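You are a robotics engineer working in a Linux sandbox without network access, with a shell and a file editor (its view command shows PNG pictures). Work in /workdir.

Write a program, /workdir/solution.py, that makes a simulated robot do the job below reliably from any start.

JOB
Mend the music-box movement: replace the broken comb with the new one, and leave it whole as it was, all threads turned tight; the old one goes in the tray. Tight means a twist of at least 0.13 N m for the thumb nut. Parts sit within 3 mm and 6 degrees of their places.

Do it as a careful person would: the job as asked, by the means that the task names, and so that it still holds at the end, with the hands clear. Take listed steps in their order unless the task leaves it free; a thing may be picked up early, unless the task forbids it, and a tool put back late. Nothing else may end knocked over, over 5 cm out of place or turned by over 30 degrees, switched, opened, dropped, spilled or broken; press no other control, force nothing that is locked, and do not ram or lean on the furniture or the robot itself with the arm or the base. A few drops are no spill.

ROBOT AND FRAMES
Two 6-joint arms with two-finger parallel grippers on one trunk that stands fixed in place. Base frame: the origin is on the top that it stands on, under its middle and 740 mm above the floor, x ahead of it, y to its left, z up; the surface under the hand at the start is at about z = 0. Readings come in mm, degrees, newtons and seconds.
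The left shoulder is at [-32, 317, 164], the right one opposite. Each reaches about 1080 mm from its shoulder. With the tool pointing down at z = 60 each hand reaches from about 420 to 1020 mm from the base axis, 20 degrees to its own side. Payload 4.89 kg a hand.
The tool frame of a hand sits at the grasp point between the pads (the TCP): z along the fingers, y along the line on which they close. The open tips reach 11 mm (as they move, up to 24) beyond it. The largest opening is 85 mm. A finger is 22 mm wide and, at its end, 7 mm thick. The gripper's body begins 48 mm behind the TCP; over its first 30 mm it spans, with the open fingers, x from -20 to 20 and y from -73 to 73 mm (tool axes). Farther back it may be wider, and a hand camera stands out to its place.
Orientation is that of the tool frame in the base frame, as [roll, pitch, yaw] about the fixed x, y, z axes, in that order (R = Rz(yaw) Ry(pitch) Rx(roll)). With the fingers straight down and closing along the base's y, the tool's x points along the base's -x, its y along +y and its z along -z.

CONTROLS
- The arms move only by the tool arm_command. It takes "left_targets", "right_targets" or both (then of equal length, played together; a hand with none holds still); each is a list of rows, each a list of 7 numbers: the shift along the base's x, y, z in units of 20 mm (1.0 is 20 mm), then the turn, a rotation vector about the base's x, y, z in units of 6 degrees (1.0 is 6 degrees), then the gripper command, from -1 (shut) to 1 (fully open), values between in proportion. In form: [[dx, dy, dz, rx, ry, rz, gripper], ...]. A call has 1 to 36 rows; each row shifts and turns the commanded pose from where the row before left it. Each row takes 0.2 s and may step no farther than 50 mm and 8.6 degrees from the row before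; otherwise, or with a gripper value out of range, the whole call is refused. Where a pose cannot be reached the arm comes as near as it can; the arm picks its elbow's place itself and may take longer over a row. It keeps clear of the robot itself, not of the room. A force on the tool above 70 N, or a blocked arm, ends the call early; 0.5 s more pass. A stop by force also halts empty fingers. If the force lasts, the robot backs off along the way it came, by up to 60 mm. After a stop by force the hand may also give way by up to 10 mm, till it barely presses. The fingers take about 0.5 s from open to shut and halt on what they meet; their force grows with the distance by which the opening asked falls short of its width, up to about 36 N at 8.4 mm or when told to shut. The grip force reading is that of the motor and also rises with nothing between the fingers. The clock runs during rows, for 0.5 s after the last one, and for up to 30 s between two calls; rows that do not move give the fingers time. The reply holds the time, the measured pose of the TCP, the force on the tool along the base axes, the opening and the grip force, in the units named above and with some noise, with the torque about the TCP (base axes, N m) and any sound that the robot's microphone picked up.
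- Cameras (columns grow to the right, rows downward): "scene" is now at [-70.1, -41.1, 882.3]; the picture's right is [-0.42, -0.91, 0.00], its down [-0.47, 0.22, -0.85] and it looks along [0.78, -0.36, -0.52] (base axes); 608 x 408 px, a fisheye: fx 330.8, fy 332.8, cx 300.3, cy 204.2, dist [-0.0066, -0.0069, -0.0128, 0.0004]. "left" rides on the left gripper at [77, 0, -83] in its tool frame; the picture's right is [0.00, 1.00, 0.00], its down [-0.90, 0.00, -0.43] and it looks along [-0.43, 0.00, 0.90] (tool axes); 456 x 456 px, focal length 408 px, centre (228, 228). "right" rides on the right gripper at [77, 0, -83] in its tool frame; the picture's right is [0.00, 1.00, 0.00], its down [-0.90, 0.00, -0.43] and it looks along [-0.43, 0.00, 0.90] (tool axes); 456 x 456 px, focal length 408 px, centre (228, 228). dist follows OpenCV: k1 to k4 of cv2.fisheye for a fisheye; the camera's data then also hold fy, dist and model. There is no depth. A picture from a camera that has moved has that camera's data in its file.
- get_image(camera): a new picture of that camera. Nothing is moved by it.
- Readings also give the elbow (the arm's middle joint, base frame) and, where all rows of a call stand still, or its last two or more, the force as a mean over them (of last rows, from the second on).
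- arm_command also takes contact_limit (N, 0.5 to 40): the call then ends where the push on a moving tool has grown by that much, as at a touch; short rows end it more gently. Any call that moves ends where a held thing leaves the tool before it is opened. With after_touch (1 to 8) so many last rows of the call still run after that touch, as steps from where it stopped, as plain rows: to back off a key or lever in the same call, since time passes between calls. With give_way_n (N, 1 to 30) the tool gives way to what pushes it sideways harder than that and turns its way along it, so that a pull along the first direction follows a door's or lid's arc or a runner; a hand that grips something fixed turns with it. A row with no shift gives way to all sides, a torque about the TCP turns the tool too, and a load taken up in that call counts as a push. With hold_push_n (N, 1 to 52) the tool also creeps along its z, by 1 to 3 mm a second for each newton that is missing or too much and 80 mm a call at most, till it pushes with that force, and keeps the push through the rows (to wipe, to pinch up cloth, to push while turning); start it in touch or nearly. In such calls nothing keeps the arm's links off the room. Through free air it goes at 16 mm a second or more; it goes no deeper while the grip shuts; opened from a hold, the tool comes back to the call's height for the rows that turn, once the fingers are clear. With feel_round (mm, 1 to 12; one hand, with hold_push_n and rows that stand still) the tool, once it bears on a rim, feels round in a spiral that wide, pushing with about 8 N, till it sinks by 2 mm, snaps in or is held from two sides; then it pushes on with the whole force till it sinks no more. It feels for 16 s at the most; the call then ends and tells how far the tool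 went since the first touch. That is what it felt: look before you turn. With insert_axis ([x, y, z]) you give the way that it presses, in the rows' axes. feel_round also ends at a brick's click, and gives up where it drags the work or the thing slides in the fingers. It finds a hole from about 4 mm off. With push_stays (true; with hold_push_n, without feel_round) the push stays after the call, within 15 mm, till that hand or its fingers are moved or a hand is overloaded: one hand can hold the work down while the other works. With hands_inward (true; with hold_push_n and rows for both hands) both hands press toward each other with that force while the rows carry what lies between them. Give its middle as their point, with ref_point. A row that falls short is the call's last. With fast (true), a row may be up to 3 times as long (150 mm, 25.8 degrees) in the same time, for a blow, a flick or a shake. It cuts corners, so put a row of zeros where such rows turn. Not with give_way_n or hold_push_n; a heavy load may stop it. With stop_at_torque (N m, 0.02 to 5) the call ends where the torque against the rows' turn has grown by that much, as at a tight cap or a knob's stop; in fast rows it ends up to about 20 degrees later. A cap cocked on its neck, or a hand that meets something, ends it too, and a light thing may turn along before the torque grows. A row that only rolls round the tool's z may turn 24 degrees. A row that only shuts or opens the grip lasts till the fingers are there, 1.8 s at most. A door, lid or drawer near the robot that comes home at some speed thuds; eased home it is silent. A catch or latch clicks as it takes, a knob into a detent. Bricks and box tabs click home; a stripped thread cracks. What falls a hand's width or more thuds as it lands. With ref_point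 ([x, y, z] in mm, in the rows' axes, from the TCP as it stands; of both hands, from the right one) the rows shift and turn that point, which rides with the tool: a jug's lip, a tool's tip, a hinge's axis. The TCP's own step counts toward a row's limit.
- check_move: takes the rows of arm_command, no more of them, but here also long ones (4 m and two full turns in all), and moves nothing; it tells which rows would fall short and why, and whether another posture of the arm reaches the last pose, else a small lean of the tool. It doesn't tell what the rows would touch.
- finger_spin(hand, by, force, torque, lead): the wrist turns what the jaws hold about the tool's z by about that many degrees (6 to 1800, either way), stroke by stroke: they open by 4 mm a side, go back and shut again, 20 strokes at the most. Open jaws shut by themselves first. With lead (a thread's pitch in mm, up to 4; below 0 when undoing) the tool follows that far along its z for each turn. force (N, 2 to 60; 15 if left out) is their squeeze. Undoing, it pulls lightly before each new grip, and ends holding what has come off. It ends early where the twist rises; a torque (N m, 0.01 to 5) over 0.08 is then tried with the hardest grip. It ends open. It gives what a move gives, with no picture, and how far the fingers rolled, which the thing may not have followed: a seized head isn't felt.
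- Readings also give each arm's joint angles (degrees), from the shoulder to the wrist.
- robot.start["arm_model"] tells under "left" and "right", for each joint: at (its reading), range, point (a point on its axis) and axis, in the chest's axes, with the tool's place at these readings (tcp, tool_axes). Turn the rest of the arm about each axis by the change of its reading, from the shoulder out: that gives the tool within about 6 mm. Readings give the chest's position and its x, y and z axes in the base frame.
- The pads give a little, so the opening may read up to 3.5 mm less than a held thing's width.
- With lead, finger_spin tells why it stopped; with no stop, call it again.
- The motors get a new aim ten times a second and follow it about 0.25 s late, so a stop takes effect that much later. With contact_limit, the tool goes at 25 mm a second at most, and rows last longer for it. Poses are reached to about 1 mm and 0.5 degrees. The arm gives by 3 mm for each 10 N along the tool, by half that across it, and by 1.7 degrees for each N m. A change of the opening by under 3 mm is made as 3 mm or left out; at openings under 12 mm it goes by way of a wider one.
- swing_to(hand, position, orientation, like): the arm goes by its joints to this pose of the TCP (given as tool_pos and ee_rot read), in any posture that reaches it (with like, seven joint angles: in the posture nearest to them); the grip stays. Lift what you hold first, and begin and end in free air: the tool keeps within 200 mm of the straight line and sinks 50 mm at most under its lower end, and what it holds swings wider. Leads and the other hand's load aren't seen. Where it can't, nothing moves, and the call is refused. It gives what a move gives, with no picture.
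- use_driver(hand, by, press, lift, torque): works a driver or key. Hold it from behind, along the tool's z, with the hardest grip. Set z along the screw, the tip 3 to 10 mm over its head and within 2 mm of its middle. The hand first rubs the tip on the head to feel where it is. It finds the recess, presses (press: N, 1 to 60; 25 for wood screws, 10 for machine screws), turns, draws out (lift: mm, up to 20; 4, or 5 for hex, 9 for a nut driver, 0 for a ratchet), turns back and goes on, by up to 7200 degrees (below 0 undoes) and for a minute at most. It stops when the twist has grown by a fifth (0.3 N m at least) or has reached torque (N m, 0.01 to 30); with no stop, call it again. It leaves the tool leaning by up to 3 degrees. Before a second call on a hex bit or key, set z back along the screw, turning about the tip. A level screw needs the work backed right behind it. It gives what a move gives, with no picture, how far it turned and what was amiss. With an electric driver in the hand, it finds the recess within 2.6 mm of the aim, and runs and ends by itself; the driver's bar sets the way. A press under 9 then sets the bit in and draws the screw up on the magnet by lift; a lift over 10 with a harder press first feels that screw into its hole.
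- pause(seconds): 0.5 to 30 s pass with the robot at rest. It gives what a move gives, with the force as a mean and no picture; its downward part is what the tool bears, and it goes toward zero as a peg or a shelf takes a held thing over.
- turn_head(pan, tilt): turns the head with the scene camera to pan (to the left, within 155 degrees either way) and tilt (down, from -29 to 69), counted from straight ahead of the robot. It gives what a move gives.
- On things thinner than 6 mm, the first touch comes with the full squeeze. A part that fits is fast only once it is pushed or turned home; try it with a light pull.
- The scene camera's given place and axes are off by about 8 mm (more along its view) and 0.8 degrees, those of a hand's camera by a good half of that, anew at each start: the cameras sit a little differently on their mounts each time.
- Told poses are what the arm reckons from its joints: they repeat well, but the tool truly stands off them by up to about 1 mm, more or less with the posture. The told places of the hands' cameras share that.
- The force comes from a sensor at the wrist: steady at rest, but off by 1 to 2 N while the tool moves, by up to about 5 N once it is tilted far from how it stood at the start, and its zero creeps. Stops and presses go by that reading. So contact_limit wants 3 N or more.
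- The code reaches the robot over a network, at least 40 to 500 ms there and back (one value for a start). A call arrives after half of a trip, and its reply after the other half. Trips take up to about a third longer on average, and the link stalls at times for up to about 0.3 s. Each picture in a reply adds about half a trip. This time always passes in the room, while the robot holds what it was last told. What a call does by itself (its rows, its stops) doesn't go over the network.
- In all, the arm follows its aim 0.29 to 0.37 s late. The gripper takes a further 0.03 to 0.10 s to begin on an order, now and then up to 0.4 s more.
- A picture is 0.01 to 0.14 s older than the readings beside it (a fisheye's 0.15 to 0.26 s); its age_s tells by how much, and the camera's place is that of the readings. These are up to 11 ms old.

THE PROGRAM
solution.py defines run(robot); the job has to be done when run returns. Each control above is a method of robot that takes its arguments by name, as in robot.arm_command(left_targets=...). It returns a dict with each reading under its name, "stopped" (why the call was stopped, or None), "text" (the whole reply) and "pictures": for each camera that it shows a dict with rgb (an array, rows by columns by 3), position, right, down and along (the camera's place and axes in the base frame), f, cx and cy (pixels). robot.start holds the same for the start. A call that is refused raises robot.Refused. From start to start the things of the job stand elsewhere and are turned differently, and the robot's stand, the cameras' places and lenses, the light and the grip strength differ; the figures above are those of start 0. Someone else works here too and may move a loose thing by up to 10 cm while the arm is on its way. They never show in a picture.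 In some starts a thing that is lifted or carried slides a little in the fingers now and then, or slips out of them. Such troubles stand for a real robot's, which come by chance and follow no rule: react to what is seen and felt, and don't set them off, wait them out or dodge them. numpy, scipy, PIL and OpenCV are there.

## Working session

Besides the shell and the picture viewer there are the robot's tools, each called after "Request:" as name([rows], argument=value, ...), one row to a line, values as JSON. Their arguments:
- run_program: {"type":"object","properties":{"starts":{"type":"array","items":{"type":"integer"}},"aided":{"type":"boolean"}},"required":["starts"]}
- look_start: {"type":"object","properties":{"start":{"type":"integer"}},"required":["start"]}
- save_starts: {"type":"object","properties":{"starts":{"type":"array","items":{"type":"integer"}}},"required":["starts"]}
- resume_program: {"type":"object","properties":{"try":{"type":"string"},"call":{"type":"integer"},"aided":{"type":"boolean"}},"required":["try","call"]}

Start 0 reads:
clock: 0.0
left_tool_pos: [385.3, -47.2, 329.4]
left_ee_rot: [180.0, 0.0, 180.0]
left_wrist_force: [0.2, 0.1, 0.1]
left_ft_torque: [0.0, 0.02, 0.01]
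left_opening: 85.2
left_grasp_force: 0.1
left_joint angles: [41.5, 8.3, 0.0, 83.6, 91.9, 90.0, 41.5]
left_elbow: [102.0, 374.1, 585.0]
right_tool_pos: [389.9, -525.7, 333.8]
right_ee_rot: [-180.0, -0.1, -180.0]
right_wrist_force: [0.1, -0.3, 0.1]
right_ft_torque: [0.03, 0.02, 0.0]
right_opening: 85.2
right_grasp_force: 0.0
right_joint angles: [-40.5, -23.8, 0.0, 110.4, 86.6, 90.0, -40.5]
right_elbow: [-65.9, -302.9, 552.9]
chest position: [0.1, -0.1, 164.1]
chest axes: [[1.0, 0.0, 0.0], [0.0, 1.0, 0.0], [0.0, 0.0, 1.0]]
head pan, tilt: [-24.6, 31.2]
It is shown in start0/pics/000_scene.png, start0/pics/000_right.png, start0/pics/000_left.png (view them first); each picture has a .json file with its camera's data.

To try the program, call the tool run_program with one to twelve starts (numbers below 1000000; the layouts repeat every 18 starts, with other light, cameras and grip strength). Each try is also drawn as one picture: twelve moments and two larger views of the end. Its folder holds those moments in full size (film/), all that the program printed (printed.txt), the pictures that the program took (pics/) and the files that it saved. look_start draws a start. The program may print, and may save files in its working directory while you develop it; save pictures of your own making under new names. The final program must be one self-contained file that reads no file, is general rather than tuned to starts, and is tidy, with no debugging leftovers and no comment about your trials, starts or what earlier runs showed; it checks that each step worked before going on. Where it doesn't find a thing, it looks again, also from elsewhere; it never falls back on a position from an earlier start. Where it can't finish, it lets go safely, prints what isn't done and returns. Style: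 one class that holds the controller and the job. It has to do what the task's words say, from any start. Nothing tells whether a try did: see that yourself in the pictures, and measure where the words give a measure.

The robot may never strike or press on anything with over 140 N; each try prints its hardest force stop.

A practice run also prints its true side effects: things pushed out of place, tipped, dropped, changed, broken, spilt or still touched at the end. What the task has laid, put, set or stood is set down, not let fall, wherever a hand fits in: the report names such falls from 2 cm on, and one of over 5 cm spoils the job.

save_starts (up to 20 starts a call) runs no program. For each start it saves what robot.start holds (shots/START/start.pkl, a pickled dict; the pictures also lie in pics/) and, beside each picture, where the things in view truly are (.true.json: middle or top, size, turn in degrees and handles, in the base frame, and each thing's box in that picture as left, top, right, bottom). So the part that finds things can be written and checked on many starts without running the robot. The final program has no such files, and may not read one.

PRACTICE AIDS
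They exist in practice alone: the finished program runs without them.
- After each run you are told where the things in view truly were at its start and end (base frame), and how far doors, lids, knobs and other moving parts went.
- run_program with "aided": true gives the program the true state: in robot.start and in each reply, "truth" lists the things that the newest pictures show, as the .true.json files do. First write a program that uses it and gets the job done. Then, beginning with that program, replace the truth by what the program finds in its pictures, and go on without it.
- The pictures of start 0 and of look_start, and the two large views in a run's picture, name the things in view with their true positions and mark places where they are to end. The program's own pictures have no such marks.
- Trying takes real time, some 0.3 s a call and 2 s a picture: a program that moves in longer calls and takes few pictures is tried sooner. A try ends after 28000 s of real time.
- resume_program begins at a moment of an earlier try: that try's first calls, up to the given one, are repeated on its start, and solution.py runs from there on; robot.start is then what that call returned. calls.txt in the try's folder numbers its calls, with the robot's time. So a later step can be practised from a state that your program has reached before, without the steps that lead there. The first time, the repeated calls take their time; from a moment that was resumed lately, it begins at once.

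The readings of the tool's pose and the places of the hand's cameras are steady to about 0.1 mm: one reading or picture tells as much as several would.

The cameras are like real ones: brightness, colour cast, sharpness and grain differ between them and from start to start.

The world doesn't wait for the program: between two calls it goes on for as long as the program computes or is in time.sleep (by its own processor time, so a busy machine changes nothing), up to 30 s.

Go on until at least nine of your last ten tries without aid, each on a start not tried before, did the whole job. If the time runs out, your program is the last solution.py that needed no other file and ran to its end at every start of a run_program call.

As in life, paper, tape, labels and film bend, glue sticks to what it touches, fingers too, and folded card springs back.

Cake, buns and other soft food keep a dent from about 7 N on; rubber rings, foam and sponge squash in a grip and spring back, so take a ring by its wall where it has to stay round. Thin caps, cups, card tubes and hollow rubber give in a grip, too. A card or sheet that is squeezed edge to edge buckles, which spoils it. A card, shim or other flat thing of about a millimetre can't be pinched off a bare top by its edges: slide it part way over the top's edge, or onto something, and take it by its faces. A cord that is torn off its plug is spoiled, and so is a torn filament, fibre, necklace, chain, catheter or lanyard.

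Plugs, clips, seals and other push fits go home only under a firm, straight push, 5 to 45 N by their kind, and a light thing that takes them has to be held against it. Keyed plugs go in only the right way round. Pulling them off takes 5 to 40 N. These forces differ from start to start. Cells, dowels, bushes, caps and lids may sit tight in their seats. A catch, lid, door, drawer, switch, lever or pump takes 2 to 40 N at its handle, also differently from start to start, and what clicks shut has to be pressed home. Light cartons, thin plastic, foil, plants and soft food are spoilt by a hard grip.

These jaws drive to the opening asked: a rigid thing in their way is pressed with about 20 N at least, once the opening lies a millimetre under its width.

```bash
cd /workdir; ls -laR . | head -50; cat start0/pics/*.json
```

```text
.:
total 16
drwxr-xr-x  4 agent agent 4096 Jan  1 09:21 .
drwxr-xr-x 22 root  root  4096 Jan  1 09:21 ..
drwxr-xr-x  2 agent agent 4096 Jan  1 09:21 pics
drwxr-xr-x  3 agent agent 4096 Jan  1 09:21 start0

./pics:
total 8
drwxr-xr-x 2 agent agent 4096 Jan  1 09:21 .
drwxr-xr-x 4 agent agent 4096 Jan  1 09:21 ..

./start0:
total 12
drwxr-xr-x 3 agent agent 4096 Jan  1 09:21 .
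drwxr-xr-x 4 agent agent 4096 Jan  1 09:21 ..
drwxr-xr-x 2 agent agent 4096 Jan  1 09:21 pics

./start0/pics:
total 984
drwxr-xr-x 2 agent agent   4096 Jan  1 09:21 .
drwxr-xr-x 3 agent agent   4096 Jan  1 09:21 ..
-rw-r--r-- 1 agent agent    191 Jan  1  1970 000_left.json
-rw-r--r-- 1 agent agent 334791 Jan  1  1970 000_left.png
-rw-r--r-- 1 agent agent    194 Jan  1  1970 000_right.json
-rw-r--r-- 1 agent agent 252323 Jan  1  1970 000_right.png
-rw-r--r-- 1 agent agent    274 Jan  1  1970 000_scene.json
-rw-r--r-- 1 agent agent 394840 Jan  1  1970 000_scene.png
{"position": [310.1, -47.2, 412.0], "right": [0.0008, 1.0, -0.001], "down": [0.902, -0.0003, 0.4318], "along": [0.4318, -0.0012, -0.902], "f": 407.7, "cx": 228.0, "cy": 228.0, "age_s": 0.054}{"position": [315.5, -526.3, 416.5], "right": [0.0009, 1.0, -0.0007], "down": [0.9027, -0.0006, 0.4303], "along": [0.4303, -0.001, -0.9027], "f": 407.7, "cx": 228.0, "cy": 228.0, "age_s": 0.036}{"position": [-70.1, -41.1, 882.3], "right": [-0.4156, -0.9095, 0.0], "down": [-0.4718, 0.2156, -0.8549], "along": [0.7776, -0.3553, -0.5188], "f": 330.8, "cx": 300.3, "cy": 204.2, "fy": 332.8, "dist": [-0.0066, -0.0069, -0.0128, 0.0004], "model": "fisheye", "age_s": 0.208}
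```

View /workdir/start0/pics/000_scene.png

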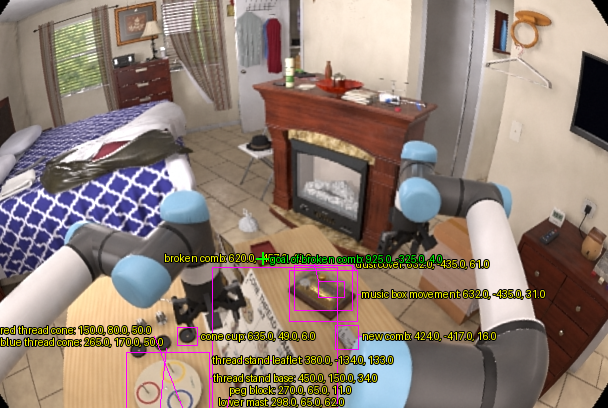

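View /workdir/start0/pics/000_right.png

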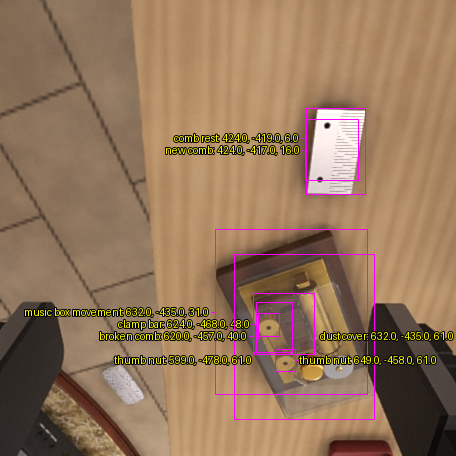

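View /workdir/start0/pics/000_left.png

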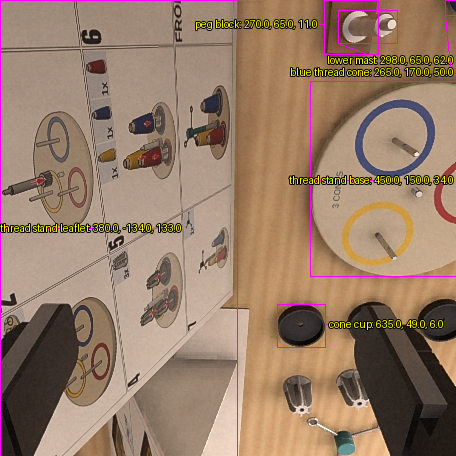

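Request:
save_starts(starts=[0,1,2,3,4,5,6,7,8,9,10,11,12,13,14,15,16,17])

```text
shots/0: start.pkl, pics/000_scene.true.json, pics/000_right.true.json, pics/000_left.true.json
shots/1: start.pkl, pics/000_scene.true.json, pics/000_right.true.json, pics/000_left.true.json
shots/2: start.pkl, pics/000_scene.true.json, pics/000_right.true.json, pics/000_left.true.json
shots/3: start.pkl, pics/000_scene.true.json, pics/000_right.true.json, pics/000_left.true.json
shots/4: start.pkl, pics/000_scene.true.json, pics/000_right.true.json, pics/000_left.true.json
shots/5: start.pkl, pics/000_scene.true.json, pics/000_right.true.json, pics/000_left.true.json
shots/6: start.pkl, pics/000_scene.true.json, pics/000_right.true.json, pics/000_left.true.json
shots/7: start.pkl, pics/000_scene.true.json, pics/000_right.true.json, pics/000_left.true.json
shots/8: start.pkl, pics/000_scene.true.json, pics/000_right.true.json, pics/000_left.true.json
shots/9: start.pkl, pics/000_scene.true.json, pics/000_right.true.json, pics/000_left.true.json
shots/10: start.pkl, pics/000_scene.true.json, pics/000_right.true.json, pics/000_left.true.json
shots/11: start.pkl, pics/000_scene.true.json, pics/000_right.true.json, pics/000_left.true.json
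shots/12: start.pkl, pics/000_scene.true.json, pics/000_right.true.json, pics/000_left.true.json
shots/13: start.pkl, pics/000_scene.true.json, pics/000_right.true.json, pics/000_left.true.json
shots/14: start.pkl, pics/000_scene.true.json, pics/000_right.true.json, pics/000_left.true.json
shots/15: start.pkl, pics/000_scene.true.json, pics/000_right.true.json, pics/000_left.true.json
shots/16: start.pkl, pics/000_scene.true.json, pics/000_right.true.json, pics/000_left.true.json
shots/17: start.pkl, pics/000_scene.true.json, pics/000_right.true.json, pics/000_left.true.json
```

Request:
look_start(start=1)

```text
clock: 0.0
left_tool_pos: [559.7, -41.2, 331.8]
left_ee_rot: [180.0, 0.0, 180.0]
left_wrist_force: [-0.3, -0.1, -0.1]
left_ft_torque: [0.02, -0.02, -0.01]
left_opening: 85.1
left_grasp_force: 0.0
left_joint angles: [31.3, 24.3, 0.0, 62.3, 86.7, 90.0, 31.3]
left_elbow: [206.0, 322.9, 551.0]
right_tool_pos: [493.4, -556.3, 346.4]
right_ee_rot: [-180.0, 0.1, 179.9]
right_wrist_force: [0.0, 0.1, -0.2]
right_ft_torque: [-0.01, 0.0, 0.0]
right_opening: 85.1
right_grasp_force: 0.1
right_joint angles: [-34.6, -7.9, 0.0, 97.4, 89.7, 90.0, -34.5]
right_elbow: [15.8, -381.1, 585.1]
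chest position: [-0.1, -0.0, 164.0]
chest axes: [[1.0, -0.0004, 0.0], [0.0004, 1.0, 0.0], [0.0, 0.0, 1.0]]
head pan, tilt: [-43.5, 46.5]
pictures: runs/002_start1/pics/000_scene.png, runs/002_start1/pics/000_right.png, runs/002_start1/pics/000_left.png
```

```bash
cd /workdir; for c in scene right left; do echo $c; cat shots/0/pics/000_$c.true.json; echo; done; python3 -c "
import pickle
d=pickle.load(open('shots/0/start.pkl','rb'))
for k,v in d.items():
    if k!='pictures': print(k,':',v)
for c,p in d['pictures'].items(): print(c,{k:v for k,v in p.items() if k!='rgb'})
"; ls shots/0/pics; nproc; free -g; python3 -c "import cv2,scipy,numpy,sys;print(cv2.__version__,scipy.__version__,numpy.__version__,sys.version)"; pip list 2>/dev/null
```

```text
scene
{"time_s": 0.0, "things": [{"name": "music box movement", "centre": [632.0, -435.0, 31.0], "size": [200.0, 140.0, 62.0], "yaw": 23.0, "tilt": 0, "foot_top_z": [0.0, 62.0], "box": [289, 270, 357, 321]}, {"name": "new comb", "centre": [424.0, -417.0, 16.0], "size": [84.0, 45.0, 8.0], "yaw": -2.0, "tilt": 0, "foot_top_z": [12.0, 20.0], "box": [335, 325, 358, 349]}, {"name": "clamp bar", "centre": [624.0, -468.0, 48.0], "size": [80.0, 16.0, 9.0], "yaw": 23.0, "tilt": 0, "foot_top_z": [44.0, 53.0]}, {"name": "dust cover", "centre": [632.0, -435.0, 61.0], "size": [169.0, 109.0, 78.0], "yaw": 23.0, "tilt": 0, "foot_top_z": [22.0, 100.0], "box": [294, 265, 352, 310]}, {"name": "thumb nut", "centre": [599.0, -478.0, 61.0], "size": [22.0, 22.0, 16.0], "yaw": 23.0, "tilt": 0, "foot_top_z": [53.0, 69.0]}, {"name": "thumb nut", "centre": [649.0, -458.0, 61.0], "size": [22.0, 22.0, 16.0], "yaw": 23.0, "tilt": 0, "foot_top_z": [53.0, 69.0]}, {"name": "broken comb", "centre": [620.0, -457.0, 40.0], "size": [84.0, 45.0, 8.0], "yaw": 23.0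, "tilt": 0, "foot_top_z": [36.0, 44.0], "box": [318, 281, 344, 297]}, {"name": "scrap", "top": [925.0, -325.0, 4.0], "size": [119.0, 84.0], "yaw": 0.0}, {"name": "thread stand leaflet", "centre": [380.0, -134.0, 133.0], "size": [420.0, 193.0, 265.0], "yaw": -180.0, "tilt": 0, "foot_top_z": [0.0, 265.0], "box": [212, 267, 337, 459]}, {"name": "lower mast", "centre": [298.0, 65.0, 62.0], "size": [25.0, 25.0, 99.0], "yaw": -180.0, "tilt": 0, "foot_top_z": [12.0, 111.0], "box": [197, 412, 214, 433]}, {"name": "comb rest", "centre": [424.0, -419.0, 6.0], "size": [60.0, 44.0, 12.0], "yaw": -2.0, "tilt": 0, "foot_top_z": [0.0, 12.0]}, {"name": "peg block", "centre": [270.0, 65.0, 11.0], "size": [100.0, 40.0, 22.0], "yaw": -180.0, "tilt": 0, "foot_top_z": [0.0, 22.0], "box": [198, 418, 225, 457]}, {"name": "blue thread cone", "centre": [265.0, 170.0, 50.0], "size": [52.0, 52.0, 100.0], "yaw": -180.0, "tilt": 0, "foot_top_z": [0.0, 100.0], "box": [157, 430, 188, 458]}, {"name": "thread stand base", "centre": [450.0, 150.0, 34.0], "size": [212.0, 212.0, 68.0], "yaw": 180.0, "tilt": 0, "foot_top_z": [0.0, 68.0], "box": [126, 352, 209, 429]}, {"name": "red thread cone", "centre": [150.0, 80.0, 50.0], "size": [52.0, 52.0, 100.0], "yaw": 180.0, "tilt": 0, "foot_top_z": [0.0, 100.0], "box": [204, 463, 232, 487]}, {"name": "cone cup", "centre": [635.0, 49.0, 6.0], "size": [58.0, 58.0, 12.0], "yaw": 180.0, "tilt": 0, "foot_top_z": [0.0, 12.0], "box": [177, 327, 197, 345]}]}
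right
{"time_s": 0.0, "things": [{"name": "music box movement", "centre": [632.0, -435.0, 31.0], "size": [200.0, 140.0, 62.0], "yaw": 23.0, "tilt": 0, "foot_top_z": [0.0, 62.0], "box": [215, 229, 367, 394]}, {"name": "new comb", "centre": [424.0, -417.0, 16.0], "size": [84.0, 45.0, 8.0], "yaw": -2.0, "tilt": 0, "foot_top_z": [12.0, 20.0], "box": [306, 108, 365, 194]}, {"name": "clamp bar", "centre": [624.0, -468.0, 48.0], "size": [80.0, 16.0, 9.0], "yaw": 23.0, "tilt": 0, "foot_top_z": [44.0, 53.0], "box": [256, 302, 292, 352]}, {"name": "dust cover", "centre": [632.0, -435.0, 61.0], "size": [169.0, 109.0, 78.0], "yaw": 23.0, "tilt": 0, "foot_top_z": [22.0, 100.0], "box": [234, 254, 374, 419]}, {"name": "thumb nut", "centre": [599.0, -478.0, 61.0], "size": [22.0, 22.0, 16.0], "yaw": 23.0, "tilt": 0, "foot_top_z": [53.0, 69.0], "box": [258, 313, 279, 336]}, {"name": "thumb nut", "centre": [649.0, -458.0, 61.0], "size": [22.0, 22.0, 16.0], "yaw": 23.0, "tilt": 0, "foot_top_z": [53.0, 69.0], "box": [275, 349, 295, 371]}, {"name": "broken comb", "centre": [620.0, -457.0, 40.0], "size": [84.0, 45.0, 8.0], "yaw": 23.0, "tilt": 0, "foot_top_z": [36.0, 44.0], "box": [253, 293, 314, 354]}, {"name": "scrap", "top": [925.0, -325.0, 4.0], "size": [119.0, 84.0], "yaw": 0.0}, {"name": "thread stand leaflet", "centre": [380.0, -134.0, 133.0], "size": [420.0, 193.0, 265.0], "yaw": -180.0, "tilt": 0, "foot_top_z": [0.0, 265.0]}, {"name": "lower mast", "centre": [298.0, 65.0, 62.0], "size": [25.0, 25.0, 99.0], "yaw": -180.0, "tilt": 0, "foot_top_z": [12.0, 111.0]}, {"name": "comb rest", "centre": [424.0, -419.0, 6.0], "size": [60.0, 44.0, 12.0], "yaw": -2.0, "tilt": 0, "foot_top_z": [0.0, 12.0], "box": [305, 119, 358, 180]}, {"name": "peg block", "centre": [270.0, 65.0, 11.0], "size": [100.0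, 40.0, 22.0], "yaw": -180.0, "tilt": 0, "foot_top_z": [0.0, 22.0]}, {"name": "blue thread cone", "centre": [265.0, 170.0, 50.0], "size": [52.0, 52.0, 100.0], "yaw": -180.0, "tilt": 0, "foot_top_z": [0.0, 100.0]}, {"name": "thread stand base", "centre": [450.0, 150.0, 34.0], "size": [212.0, 212.0, 68.0], "yaw": 180.0, "tilt": 0, "foot_top_z": [0.0, 68.0]}, {"name": "red thread cone", "centre": [150.0, 80.0, 50.0], "size": [52.0, 52.0, 100.0], "yaw": 180.0, "tilt": 0, "foot_top_z": [0.0, 100.0]}, {"name": "cone cup", "centre": [635.0, 49.0, 6.0], "size": [58.0, 58.0, 12.0], "yaw": 180.0, "tilt": 0, "foot_top_z": [0.0, 12.0]}]}
left
{"time_s": 0.0, "things": [{"name": "music box movement", "centre": [632.0, -435.0, 31.0], "size": [200.0, 140.0, 62.0], "yaw": 23.0, "tilt": 0, "foot_top_z": [0.0, 62.0]}, {"name": "new comb", "centre": [424.0, -417.0, 16.0], "size": [84.0, 45.0, 8.0], "yaw": -2.0, "tilt": 0, "foot_top_z": [12.0, 20.0]}, {"name": "clamp bar", "centre": [624.0, -468.0, 48.0], "size": [80.0, 16.0, 9.0], "yaw": 23.0, "tilt": 0, "foot_top_z": [44.0, 53.0]}, {"name": "dust cover", "centre": [632.0, -435.0, 61.0], "size": [169.0, 109.0, 78.0], "yaw": 23.0, "tilt": 0, "foot_top_z": [22.0, 100.0]}, {"name": "thumb nut", "centre": [599.0, -478.0, 61.0], "size": [22.0, 22.0, 16.0], "yaw": 23.0, "tilt": 0, "foot_top_z": [53.0, 69.0]}, {"name": "thumb nut", "centre": [649.0, -458.0, 61.0], "size": [22.0, 22.0, 16.0], "yaw": 23.0, "tilt": 0, "foot_top_z": [53.0, 69.0]}, {"name": "broken comb", "centre": [620.0, -457.0, 40.0], "size": [84.0, 45.0, 8.0], "yaw": 23.0, "tilt": 0, "foot_top_z": [36.0, 44.0]}, {"name": "scrap", "top": [925.0, -325.0, 4.0], "size": [119.0, 84.0], "yaw": 0.0}, {"name": "thread stand leaflet", "centre": [380.0, -134.0, 133.0], "size": [420.0, 193.0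, 265.0], "yaw": -180.0, "tilt": 0, "foot_top_z": [0.0, 265.0], "box": [0, 0, 237, 456]}, {"name": "lower mast", "centre": [298.0, 65.0, 62.0], "size": [25.0, 25.0, 99.0], "yaw": -180.0, "tilt": 0, "foot_top_z": [12.0, 111.0], "box": [338, 10, 397, 43]}, {"name": "comb rest", "centre": [424.0, -419.0, 6.0], "size": [60.0, 44.0, 12.0], "yaw": -2.0, "tilt": 0, "foot_top_z": [0.0, 12.0]}, {"name": "peg block", "centre": [270.0, 65.0, 11.0], "size": [100.0, 40.0, 22.0], "yaw": -180.0, "tilt": 0, "foot_top_z": [0.0, 22.0], "box": [324, 0, 378, 54]}, {"name": "blue thread cone", "centre": [265.0, 170.0, 50.0], "size": [52.0, 52.0, 100.0], "yaw": -180.0, "tilt": 0, "foot_top_z": [0.0, 100.0], "box": [445, 0, 456, 15]}, {"name": "thread stand base", "centre": [450.0, 150.0, 34.0], "size": [212.0, 212.0, 68.0], "yaw": 180.0, "tilt": 0, "foot_top_z": [0.0, 68.0], "box": [310, 81, 456, 276]}, {"name": "red thread cone", "centre": [150.0, 80.0, 50.0], "size": [52.0, 52.0, 100.0], "yaw": 180.0, "tilt": 0, "foot_top_z": [0.0, 100.0]}, {"name": "cone cup", "centre": [635.0, 49.0, 6.0], "size": [58.0, 58.0, 12.0], "yaw": 180.0, "tilt": 0, "foot_top_z": [0.0, 12.0], "box": [277, 304, 325, 347]}]}
stopped : None
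text : clock: 0.0
left_tool_pos: [385.3, -47.2, 329.4]
left_ee_rot: [180.0, 0.0, 180.0]
left_wrist_force: [0.2, 0.1, 0.1]
left_ft_torque: [0.0, 0.02, 0.01]
left_opening: 85.2
left_grasp_force: 0.1
left_joint angles: [41.5, 8.3, 0.0, 83.6, 91.9, 90.0, 41.5]
left_elbow: [102.0, 374.1, 585.0]
right_tool_pos: [389.9, -525.7, 333.8]
right_ee_rot: [-180.0, -0.1, -180.0]
right_wrist_force: [0.1, -0.3, 0.1]
right_ft_torque: [0.03, 0.02, 0.0]
right_opening: 85.2
right_grasp_force: 0.0
right_joint angles: [-40.5, -23.8, 0.0, 110.4, 86.6, 90.0, -40.5]
right_elbow: [-65.9, -302.9, 552.9]
chest position: [0.1, -0.1, 164.1]
chest axes: [[1.0, 0.0, 0.0], [0.0, 1.0, 0.0], [0.0, 0.0, 1.0]]
head pan, tilt: [-24.6, 31.2]
clock : 0.0
left_tool_pos : [385.3, -47.2, 329.4]
left_ee_rot : [180.0, 0.0, 180.0]
left_wrist_force : [0.2, 0.1, 0.1]
left_ft_torque : [0.0, 0.02, 0.01]
left_opening : 85.2
left_grasp_force : 0.1
left_joint angles : [41.5, 8.3, 0.0, 83.6, 91.9, 90.0, 41.5]
left_elbow : [102.0, 374.1, 585.0]
right_tool_pos : [389.9, -525.7, 333.8]
right_ee_rot : [-180.0, -0.1, -180.0]
right_wrist_force : [0.1, -0.3, 0.1]
right_ft_torque : [0.03, 0.02, 0.0]
right_opening : 85.2
right_grasp_force : 0.0
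right_joint angles : [-40.5, -23.8, 0.0, 110.4, 86.6, 90.0, -40.5]
right_elbow : [-65.9, -302.9, 552.9]
chest position : [0.1, -0.1, 164.1]
chest axes : [[1.0, 0.0, 0.0], [0.0, 1.0, 0.0], [0.0, 0.0, 1.0]]
head pan, tilt : [-24.6, 31.2]
arm_model : {'left': {'at': [41.53, 8.34, 0.01, 83.56, 91.89, 89.99, 41.49], 'range': [[-170.0, 170.0], [-95.0, 112.0], [0.0, 0.0], [2.0, 164.0], [-66.0, 273.0], [-170.0, 170.0], [-175.0, 175.0]], 'point': [[60.0, 420.0, 0.0], [-31.5, 316.7, 0.0], [-31.5, 316.7, 0.0], [101.5, 373.9, 420.5], [394.8, 114.1, 407.5], [310.6, 19.1, 407.5], [385.5, -47.2, 307.5]], 'axis': [[0.0, 0.0, -1.0], [0.663, 0.7486, 0.0], [0.0, 0.0, 0.0], [0.663, 0.7486, 0.0], [-0.663, -0.7486, 0.0], [0.7486, -0.663, -0.0003], [0.0003, -0.0001, 1.0]], 'slides': [False, False, False, False, False, False, False], 'tcp': [385.4, -47.2, 165.5], 'tool_axes': [[-1.0, 0.0007, 0.0003], [0.0007, 1.0, 0.0001], [-0.0003, 0.0001, -1.0]]}, 'right': {'at': [-40.52, -23.79, 0.0, 110.43, 86.56, 90.04, -40.47], 'range': [[-170.0, 170.0], [-95.0, 112.0], [0.0, 0.0], [2.0, 164.0], [-66.0, 273.0], [-170.0, 170.0], [-175.0, 175.0]], 'point': [[60.0, -420.0, 0.0], [149.7, -315.1, 0.0], [149.7, -315.1, 0.0], [-65.8, -303.3, 388.9], [231.7, -557.5, 411.9], [314.2, -461.0, 411.9], [390.1, -525.9, 311.8]], 'axis': [[0.0, 0.0, 1.0], [0.6497, 0.7602, 0.0], [0.0, 0.0, 0.0], [0.6497, 0.7602, 0.0], [-0.6497, -0.7602, 0.0], [-0.7602, 0.6497, 0.0013], [-0.0014, 0.0004, -1.0]], 'slides': [False, False, False, False, False, False, False], 'tcp': [389.9, -525.9, 169.7], 'tool_axes': [[-1.0, 0.0008, 0.0014], [0.0008, 1.0, 0.0004], [-0.0014, 0.0004, -1.0]]}}
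scene {'position': array([-70.1, -41.1, 882.3]), 'right': array([-0.4156, -0.9095,  0.    ]), 'down': array([-0.4718,  0.2156, -0.8549]), 'along': array([ 0.7776, -0.3553, -0.5188]), 'f': 330.8, 'cx': 300.3, 'cy': 204.2, 'fy': 332.8, 'dist': array([-0.0066, -0.0069, -0.0128,  0.0004]), 'model': 'fisheye', 'age_s': 0.208}
right {'position': array([ 315.5, -526.3,  416.5]), 'right': array([ 9.e-04,  1.e+00, -7.e-04]), 'down': array([ 9.027e-01, -6.000e-04,  4.303e-01]), 'along': array([ 0.4303, -0.001 , -0.9027]), 'f': 407.7, 'cx': 228.0, 'cy': 228.0, 'age_s': 0.036}
left {'position': array([310.1, -47.2, 412. ]), 'right': array([ 8.e-04,  1.e+00, -1.e-03]), 'down': array([ 9.020e-01, -3.000e-04,  4.318e-01]), 'along': array([ 0.4318, -0.0012, -0.902 ]), 'f': 407.7, 'cx': 228.0, 'cy': 228.0, 'age_s': 0.054}
000_left.json
000_left.png
000_left.true.json
000_right.json
000_right.png
000_right.true.json
000_scene.json
000_scene.png
000_scene.true.json
2
               total        used        free      shared  buff/cache   available
Mem:               3           0           3           0           0           3
Swap:              0           0           0
4.12.0 1.16.1 2.3.5 3.13.15 (main, Aug  5 2026, 12:25:43) [GCC 15.3.0]
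```

View /workdir/runs/002_start1/pics/000_scene.png

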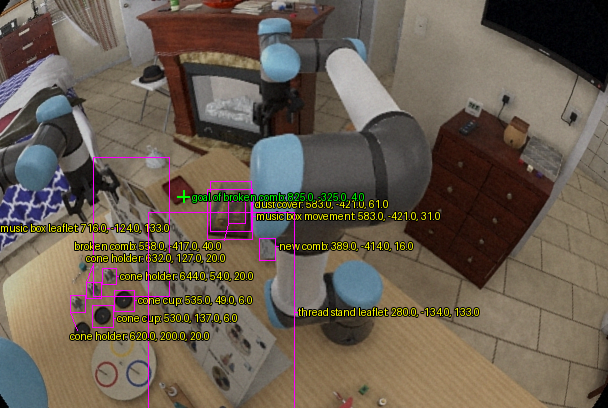

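View /workdir/runs/002_start1/pics/000_right.png

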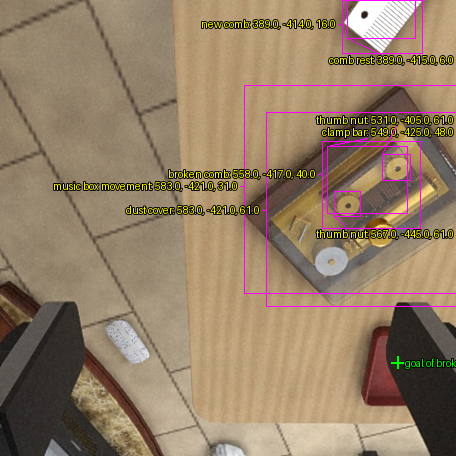

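```bash
cd /workdir; cat > tab.py <<'E'
import json,pickle
for s in range(18):
    d=pickle.load(open(f'shots/{s}/start.pkl','rb'))
    print('---',s,'L',d['left_tool_pos'],'R',d['right_tool_pos'],d['right_ee_rot'],d['head pan, tilt'], d['pictures']['scene']['position'], d['chest position'])
    seen={}
    for c in ['scene','right','left']:
        for t in json.load(open(f'shots/{s}/pics/000_{c}.true.json'))['things']:
            seen[(t['name'],tuple(t.get('centre',t.get('top'))))]=t
    for (n,c),t in seen.items():
        if any(k in n for k in ['music','new comb','scrap','leaflet','rest','broken']):
            print('   ',n,c,t['size'],t['yaw'])
    print('    others:',sorted(set(n for n,c in seen if not any(k in n for k in ['music','comb','scrap','leaflet','rest','nut','clamp','dust']))))
E
python3 tab.py
```

```text
--- 0 L [385.3, -47.2, 329.4] R [389.9, -525.7, 333.8] [-180.0, -0.1, -180.0] [-24.6, 31.2] [-70.1 -41.1 882.3] [0.1, -0.1, 164.1]
    music box movement (632.0, -435.0, 31.0) [200.0, 140.0, 62.0] 23.0
    new comb (424.0, -417.0, 16.0) [84.0, 45.0, 8.0] -2.0
    broken comb (620.0, -457.0, 40.0) [84.0, 45.0, 8.0] 23.0
    scrap (925.0, -325.0, 4.0) [119.0, 84.0] 0.0
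    thread stand leaflet (380.0, -134.0, 133.0) [420.0, 193.0, 265.0] -180.0
    comb rest (424.0, -419.0, 6.0) [60.0, 44.0, 12.0] -2.0
    others: ['blue thread cone', 'cone cup', 'lower mast', 'peg block', 'red thread cone', 'thread stand base']
--- 1 L [559.7, -41.2, 331.8] R [493.4, -556.3, 346.4] [-180.0, 0.1, 179.9] [-43.5, 46.5] [-96.7 -60.1 857.3] [-0.1, -0.0, 164.0]
    music box movement (583.0, -421.0, 31.0) [200.0, 140.0, 62.0] -48.0
    new comb (389.0, -414.0, 16.0) [84.0, 45.0, 8.0] -34.0
    broken comb (558.0, -417.0, 40.0) [84.0, 45.0, 8.0] -48.0
    scrap (825.0, -325.0, 4.0) [119.0, 84.0] 0.0
    music box leaflet (716.0, -124.0, 133.0) [420.0, 193.0, 265.0] 0.0
    comb rest (389.0, -415.0, 6.0) [60.0, 44.0, 12.0] -34.0
    thread stand leaflet (280.0, -134.0, 133.0) [420.0, 193.0, 265.0] 180.0
    others: ['cone cup', 'cone holder']
--- 2 L [560.2, -11.8, 317.0] R [313.8, -786.2, 279.2] [180.0, 0.0, -180.0] [-23.6, 46.3] [-79.8 -35.1 857.7] [-0.0, -0.1, 163.8]
    music box movement (457.0, -470.0, 31.0) [200.0, 140.0, 62.0] 15.0
    new comb (511.0, -305.0, 16.0) [84.0, 45.0, 8.0] 29.0
    broken comb (442.0, -491.0, 40.0) [84.0, 45.0, 8.0] 15.0
    scrap (760.0, -351.0, 4.0) [119.0, 84.0] 157.0
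    thread stand leaflet (380.0, -134.0, 133.0) [420.0, 193.0, 265.0] -180.0
    music box leaflet (820.0, -117.0, 133.0) [420.0, 193.0, 265.0] 1.0
    others: ['cone cup', 'cone holder', 'lower mast', 'thread stand base']
--- 3 L [386.7, -35.3, 372.6] R [495.8, -589.5, 385.2] [180.0, 0.0, 179.9] [-9.0, 49.2] [-76.5 -13.2 853.2] [-0.1, -0.1, 163.8]
    music box movement (738.0, -333.0, 31.0) [200.0, 140.0, 62.0] -3.0
    new comb (515.0, -376.0, 16.0) [84.0, 45.0, 8.0] 12.0
    broken comb (717.0, -348.0, 40.0) [84.0, 45.0, 8.0] -3.0
    scrap (975.0, -325.0, 4.0) [119.0, 84.0] 0.0
    thread stand leaflet (430.0, -134.0, 133.0) [420.0, 193.0, 265.0] -180.0
    comb rest (515.0, -377.0, 6.0) [60.0, 44.0, 12.0] 12.0
    others: ['blue thread cone', 'lower mast', 'peg block', 'red thread cone', 'thread stand base', 'yellow thread cone']
--- 4 L [384.2, -58.1, 288.2] R [422.5, -566.3, 300.7] [-179.9, 0.0, 180.0] [-18.4, 49.1] [-79.7 -26.8 853.4] [-0.1, 0.1, 163.9]
    music box movement (678.0, -366.0, 31.0) [200.0, 140.0, 62.0] 15.0
    new comb (440.0, -286.0, 16.0) [84.0, 45.0, 8.0] -34.0
    broken comb (663.0, -387.0, 40.0) [84.0, 45.0, 8.0] 15.0
    scrap (925.0, -275.0, 4.0) [119.0, 84.0] 0.0
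    thread stand leaflet (380.0, -84.0, 133.0) [420.0, 193.0, 265.0] 180.0
    others: ['blue thread cone', 'cone cup', 'lower mast', 'peg block', 'red thread cone', 'thread stand base', 'yellow thread cone']
--- 5 L [474.5, -22.0, 284.7] R [421.0, -439.1, 317.3] [179.9, 0.1, 179.9] [-30.3, 30.3] [-74.2 -50.1 883.9] [-0.1, -0.1, 164.0]
    music box movement (729.0, -329.0, 31.0) [200.0, 140.0, 62.0] -39.0
    new comb (533.0, -231.0, 16.0) [84.0, 45.0, 8.0] 9.0
    broken comb (703.0, -329.0, 40.0) [84.0, 45.0, 8.0] -39.0
    scrap (975.0, -275.0, 4.0) [119.0, 84.0] 0.0
    thread stand leaflet (430.0, -84.0, 133.0) [420.0, 193.0, 265.0] 180.0
    comb rest (534.0, -232.0, 6.0) [60.0, 44.0, 12.0] 9.0
    others: ['blue thread cone', 'cone cup', 'lower mast', 'peg block', 'red thread cone', 'thread stand base']
--- 6 L [474.6, 9.6, 284.4] R [423.4, -421.3, 362.8] [180.0, 0.0, 179.8] [-37.2, 37.0] [-84.1 -57.7 872.6] [0.0, 0.0, 164.0]
    music box movement (759.0, -339.0, 31.0) [200.0, 140.0, 62.0] 7.0
    new comb (489.0, -295.0, 16.0) [84.0, 45.0, 8.0] -17.0
    broken comb (741.0, -358.0, 40.0) [84.0, 45.0, 8.0] 7.0
    scrap (975.0, -275.0, 4.0) [119.0, 84.0] 0.0
    thread stand leaflet (430.0, -84.0, 133.0) [420.0, 193.0, 265.0] -180.0
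    comb rest (488.0, -296.0, 6.0) [60.0, 44.0, 12.0] -17.0
    others: ['blue thread cone', 'cone cup', 'lower mast', 'peg block', 'red thread cone', 'thread stand base']
--- 7 L [465.9, -90.3, 313.2] R [421.9, -519.3, 358.1] [-180.0, -0.1, 180.0] [-28.1, 34.8] [-74.6 -45.6 876.2] [-0.0, 0.1, 164.0]
    music box movement (666.0, -368.0, 31.0) [200.0, 140.0, 62.0] -15.0
    new comb (435.0, -379.0, 16.0) [84.0, 45.0, 8.0] 31.0
    broken comb (642.0, -378.0, 40.0) [84.0, 45.0, 8.0] -15.0
    scrap (875.0, -325.0, 4.0) [119.0, 84.0] 0.0
    thread stand leaflet (330.0, -134.0, 133.0) [420.0, 193.0, 265.0] -180.0
    comb rest (435.0, -380.0, 6.0) [60.0, 44.0, 12.0] 31.0
    music box leaflet (770.0, -109.0, 133.0) [420.0, 193.0, 265.0] 0.0
    others: ['cone cup', 'cone holder', 'lower mast', 'thread stand base']
--- 8 L [471.9, -49.3, 289.5] R [433.5, -577.3, 330.8] [-180.0, 0.0, 180.0] [-7.5, 65.8] [-96.5  -8.4 831.7] [-0.1, 0.1, 164.1]
    music box movement (597.0, -414.0, 31.0) [200.0, 140.0, 62.0] -3.0
    new comb (368.0, -328.0, 16.0) [84.0, 45.0, 8.0] 5.0
    broken comb (576.0, -429.0, 40.0) [84.0, 45.0, 8.0] -3.0
    scrap (875.0, -325.0, 4.0) [119.0, 84.0] 0.0
    thread stand leaflet (330.0, -134.0, 133.0) [420.0, 193.0, 265.0] -180.0
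    music box leaflet (765.0, -136.0, 133.0) [420.0, 193.0, 265.0] 0.0
    others: ['cone cup', 'cone holder', 'lower mast', 'thread stand base']
--- 9 L [560.5, -13.1, 339.1] R [237.2, -306.6, 298.6] [179.9, 0.0, 180.0] [-30.3, 60.7] [-98.7 -35.9 837.7] [0.1, -0.1, 163.9]
    music box movement (611.0, -479.0, 31.0) [200.0, 140.0, 62.0] -31.0
    new comb (404.0, -411.0, 16.0) [84.0, 45.0, 8.0] -11.0
    broken comb (585.0, -483.0, 40.0) [84.0, 45.0, 8.0] -31.0
    scrap (875.0, -375.0, 4.0) [119.0, 84.0] 0.0
    thread stand leaflet (329.0, -179.0, 133.0) [420.0, 193.0, 265.0] 179.0
    music box leaflet (765.0, -186.0, 133.0) [420.0, 193.0, 265.0] 0.0
    others: ['cone cup', 'cone holder', 'thread stand base']
--- 10 L [382.5, -68.1, 294.1] R [164.0, -805.6, 318.9] [-179.9, -0.2, -179.6] [-17.6, 38.7] [-70.4 -28.5 869.6] [0.1, 0.2, 164.3]
    music box movement (511.0, -475.0, 31.0) [200.0, 140.0, 62.0] 22.0
    new comb (432.0, -316.0, 16.0) [84.0, 45.0, 8.0] -31.0
    broken comb (499.0, -498.0, 40.0) [84.0, 45.0, 8.0] 22.0
    scrap (735.0, -365.0, 4.0) [119.0, 84.0] 177.0
    thread stand leaflet (330.0, -134.0, 133.0) [420.0, 193.0, 265.0] 180.0
    others: ['blue thread cone', 'cone cup', 'cone holder', 'lower mast', 'peg block', 'red thread cone', 'thread stand base', 'yellow thread cone']
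--- 11 L [560.2, -29.8, 311.4] R [373.1, -520.0, 323.1] [-180.0, 0.0, -180.0] [-48.4, 55.8] [-108.8  -57.7  843.9] [-0.0, -0.0, 163.9]
    music box movement (653.0, -448.0, 31.0) [200.0, 140.0, 62.0] -20.0
    new comb (384.0, -452.0, 16.0) [84.0, 45.0, 8.0] -22.0
    broken comb (629.0, -457.0, 40.0) [84.0, 45.0, 8.0] -20.0
    scrap (875.0, -325.0, 4.0) [119.0, 84.0] 0.0
    comb rest (384.0, -453.0, 6.0) [60.0, 44.0, 12.0] -22.0
    music box leaflet (765.0, -136.0, 133.0) [420.0, 193.0, 265.0] 0.0
    thread stand leaflet (330.0, -134.0, 133.0) [420.0, 193.0, 265.0] -180.0
    others: ['cone cup', 'cone holder', 'thread stand base']
--- 12 L [387.9, -23.8, 376.8] R [521.5, -579.5, 347.8] [-179.9, 0.1, 179.9] [-35.0, 48.7] [-90.3 -48.7 853.9] [-0.0, 0.0, 163.9]
    music box movement (671.0, -331.0, 31.0) [200.0, 140.0, 62.0] 26.0
    new comb (448.0, -390.0, 16.0) [84.0, 45.0, 8.0] -27.0
    broken comb (661.0, -355.0, 40.0) [84.0, 45.0, 8.0] 26.0
    scrap (925.0, -275.0, 4.0) [119.0, 84.0] 0.0
    thread stand leaflet (380.0, -84.0, 133.0) [420.0, 193.0, 265.0] 180.0
    comb rest (447.0, -391.0, 6.0) [60.0, 44.0, 12.0] -27.0
    others: ['blue thread cone', 'lower mast', 'peg block', 'red thread cone', 'thread stand base']
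--- 13 L [560.5, -22.5, 333.5] R [365.4, -531.2, 365.4] [179.9, 0.1, 179.9] [-32.1, 39.6] [-80.9 -49.6 868.2] [-0.0, -0.1, 163.8]
    music box movement (678.0, -387.0, 31.0) [200.0, 140.0, 62.0] 9.0
    new comb (506.0, -293.0, 16.0) [84.0, 45.0, 8.0] -37.0
    broken comb (661.0, -407.0, 40.0) [84.0, 45.0, 8.0] 9.0
    scrap (925.0, -275.0, 4.0) [119.0, 84.0] 0.0
    thread stand leaflet (380.0, -84.0, 133.0) [420.0, 193.0, 265.0] -180.0
    music box leaflet (820.0, -87.0, 133.0) [420.0, 193.0, 265.0] 0.0
    others: ['cone cup', 'cone holder', 'lower mast', 'thread stand base']
--- 14 L [560.7, 4.7, 337.7] R [433.0, -439.9, 321.7] [-180.0, 0.0, 180.0] [-43.9, 32.6] [-89.2 -68.  880. ] [-0.1, -0.0, 164.0]
    music box movement (744.0, -326.0, 31.0) [200.0, 140.0, 62.0] -7.0
    new comb (510.0, -292.0, 16.0) [84.0, 45.0, 8.0] 28.0
    broken comb (722.0, -340.0, 40.0) [84.0, 45.0, 8.0] -7.0
    scrap (1025.0, -225.0, 4.0) [119.0, 84.0] 0.0
    thread stand leaflet (480.0, -34.0, 133.0) [420.0, 193.0, 265.0] -180.0
    comb rest (510.0, -294.0, 6.0) [60.0, 44.0, 12.0] 28.0
    music box leaflet (915.0, -36.0, 133.0) [420.0, 193.0, 265.0] 0.0
    others: ['cone cup', 'lower mast', 'peg block', 'thread stand base']
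--- 15 L [473.3, -42.8, 289.5] R [425.3, -421.4, 360.9] [-179.8, 0.1, -179.9] [-48.7, 44.8] [-101.3  -66.8  859.9] [-0.0, 0.1, 164.1]
    music box movement (734.0, -381.0, 31.0) [200.0, 140.0, 62.0] -41.0
    new comb (514.0, -352.0, 16.0) [84.0, 45.0, 8.0] -2.0
    broken comb (708.0, -381.0, 40.0) [84.0, 45.0, 8.0] -41.0
    scrap (975.0, -275.0, 4.0) [119.0, 84.0] 0.0
    thread stand leaflet (430.0, -84.0, 133.0) [420.0, 193.0, 265.0] -180.0
    comb rest (514.0, -354.0, 6.0) [60.0, 44.0, 12.0] -2.0
    others: ['blue thread cone', 'cone cup', 'lower mast', 'peg block', 'red thread cone', 'thread stand base']
--- 16 L [387.3, -33.1, 345.8] R [391.3, -579.4, 376.7] [-179.9, 0.1, -180.0] [-46.6, 41.6] [-97.  -66.7 865. ] [0.0, 0.0, 164.2]
    music box movement (645.0, -386.0, 31.0) [200.0, 140.0, 62.0] 41.0
    new comb (416.0, -383.0, 16.0) [84.0, 45.0, 8.0] 40.0
    broken comb (641.0, -411.0, 40.0) [84.0, 45.0, 8.0] 41.0
    scrap (925.0, -275.0, 4.0) [119.0, 84.0] 0.0
    thread stand leaflet (380.0, -84.0, 133.0) [420.0, 193.0, 265.0] -180.0
    comb rest (417.0, -384.0, 6.0) [60.0, 44.0, 12.0] 40.0
    others: ['blue thread cone', 'cone cup', 'lower mast', 'peg block', 'red thread cone', 'thread stand base']
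--- 17 L [384.5, -57.2, 366.4] R [653.6, -281.9, 272.0] [-180.0, 0.0, 180.0] [-50.8, 34.5] [-98.8 -75.2 876.6] [-0.1, -0.2, 163.9]
    music box movement (668.0, -343.0, 31.0) [200.0, 140.0, 62.0] 24.0
    new comb (443.0, -331.0, 16.0) [84.0, 45.0, 8.0] -10.0
    broken comb (657.0, -367.0, 40.0) [84.0, 45.0, 8.0] 24.0
    scrap (875.0, -275.0, 4.0) [119.0, 84.0] 0.0
    thread stand leaflet (330.0, -84.0, 133.0) [420.0, 193.0, 265.0] -180.0
    music box leaflet (770.0, -85.0, 133.0) [420.0, 193.0, 265.0] -1.0
    comb rest (443.0, -333.0, 6.0) [60.0, 44.0, 12.0] -10.0
    others: ['cone cup', 'lower mast', 'peg block', 'thread stand base', 'tray']
```

```bash
cd /workdir; python3 -c "
import cv2,numpy as np
for c,n in (('right',6),('scene',3)):
    ims=[cv2.imread(f'shots/{s}/pics/000_{c}.png') for s in range(18)]
    if c=='right':
        ims=[cv2.resize(i,(304,304),interpolation=cv2.INTER_AREA) for i in ims]
        cv2.imwrite('pics/all_right.png',np.vstack([np.hstack(ims[i:i+n]) for i in range(0,18,n)]))
    else:
        cv2.imwrite('pics/all_scene0.png',np.vstack([np.hstack(ims[i:i+n]) for i in range(0,9,n)]))
        cv2.imwrite('pics/all_scene1.png',np.vstack([np.hstack(ims[i:i+n]) for i in range(9,18,n)]))
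"
```

```text
(no output)
```

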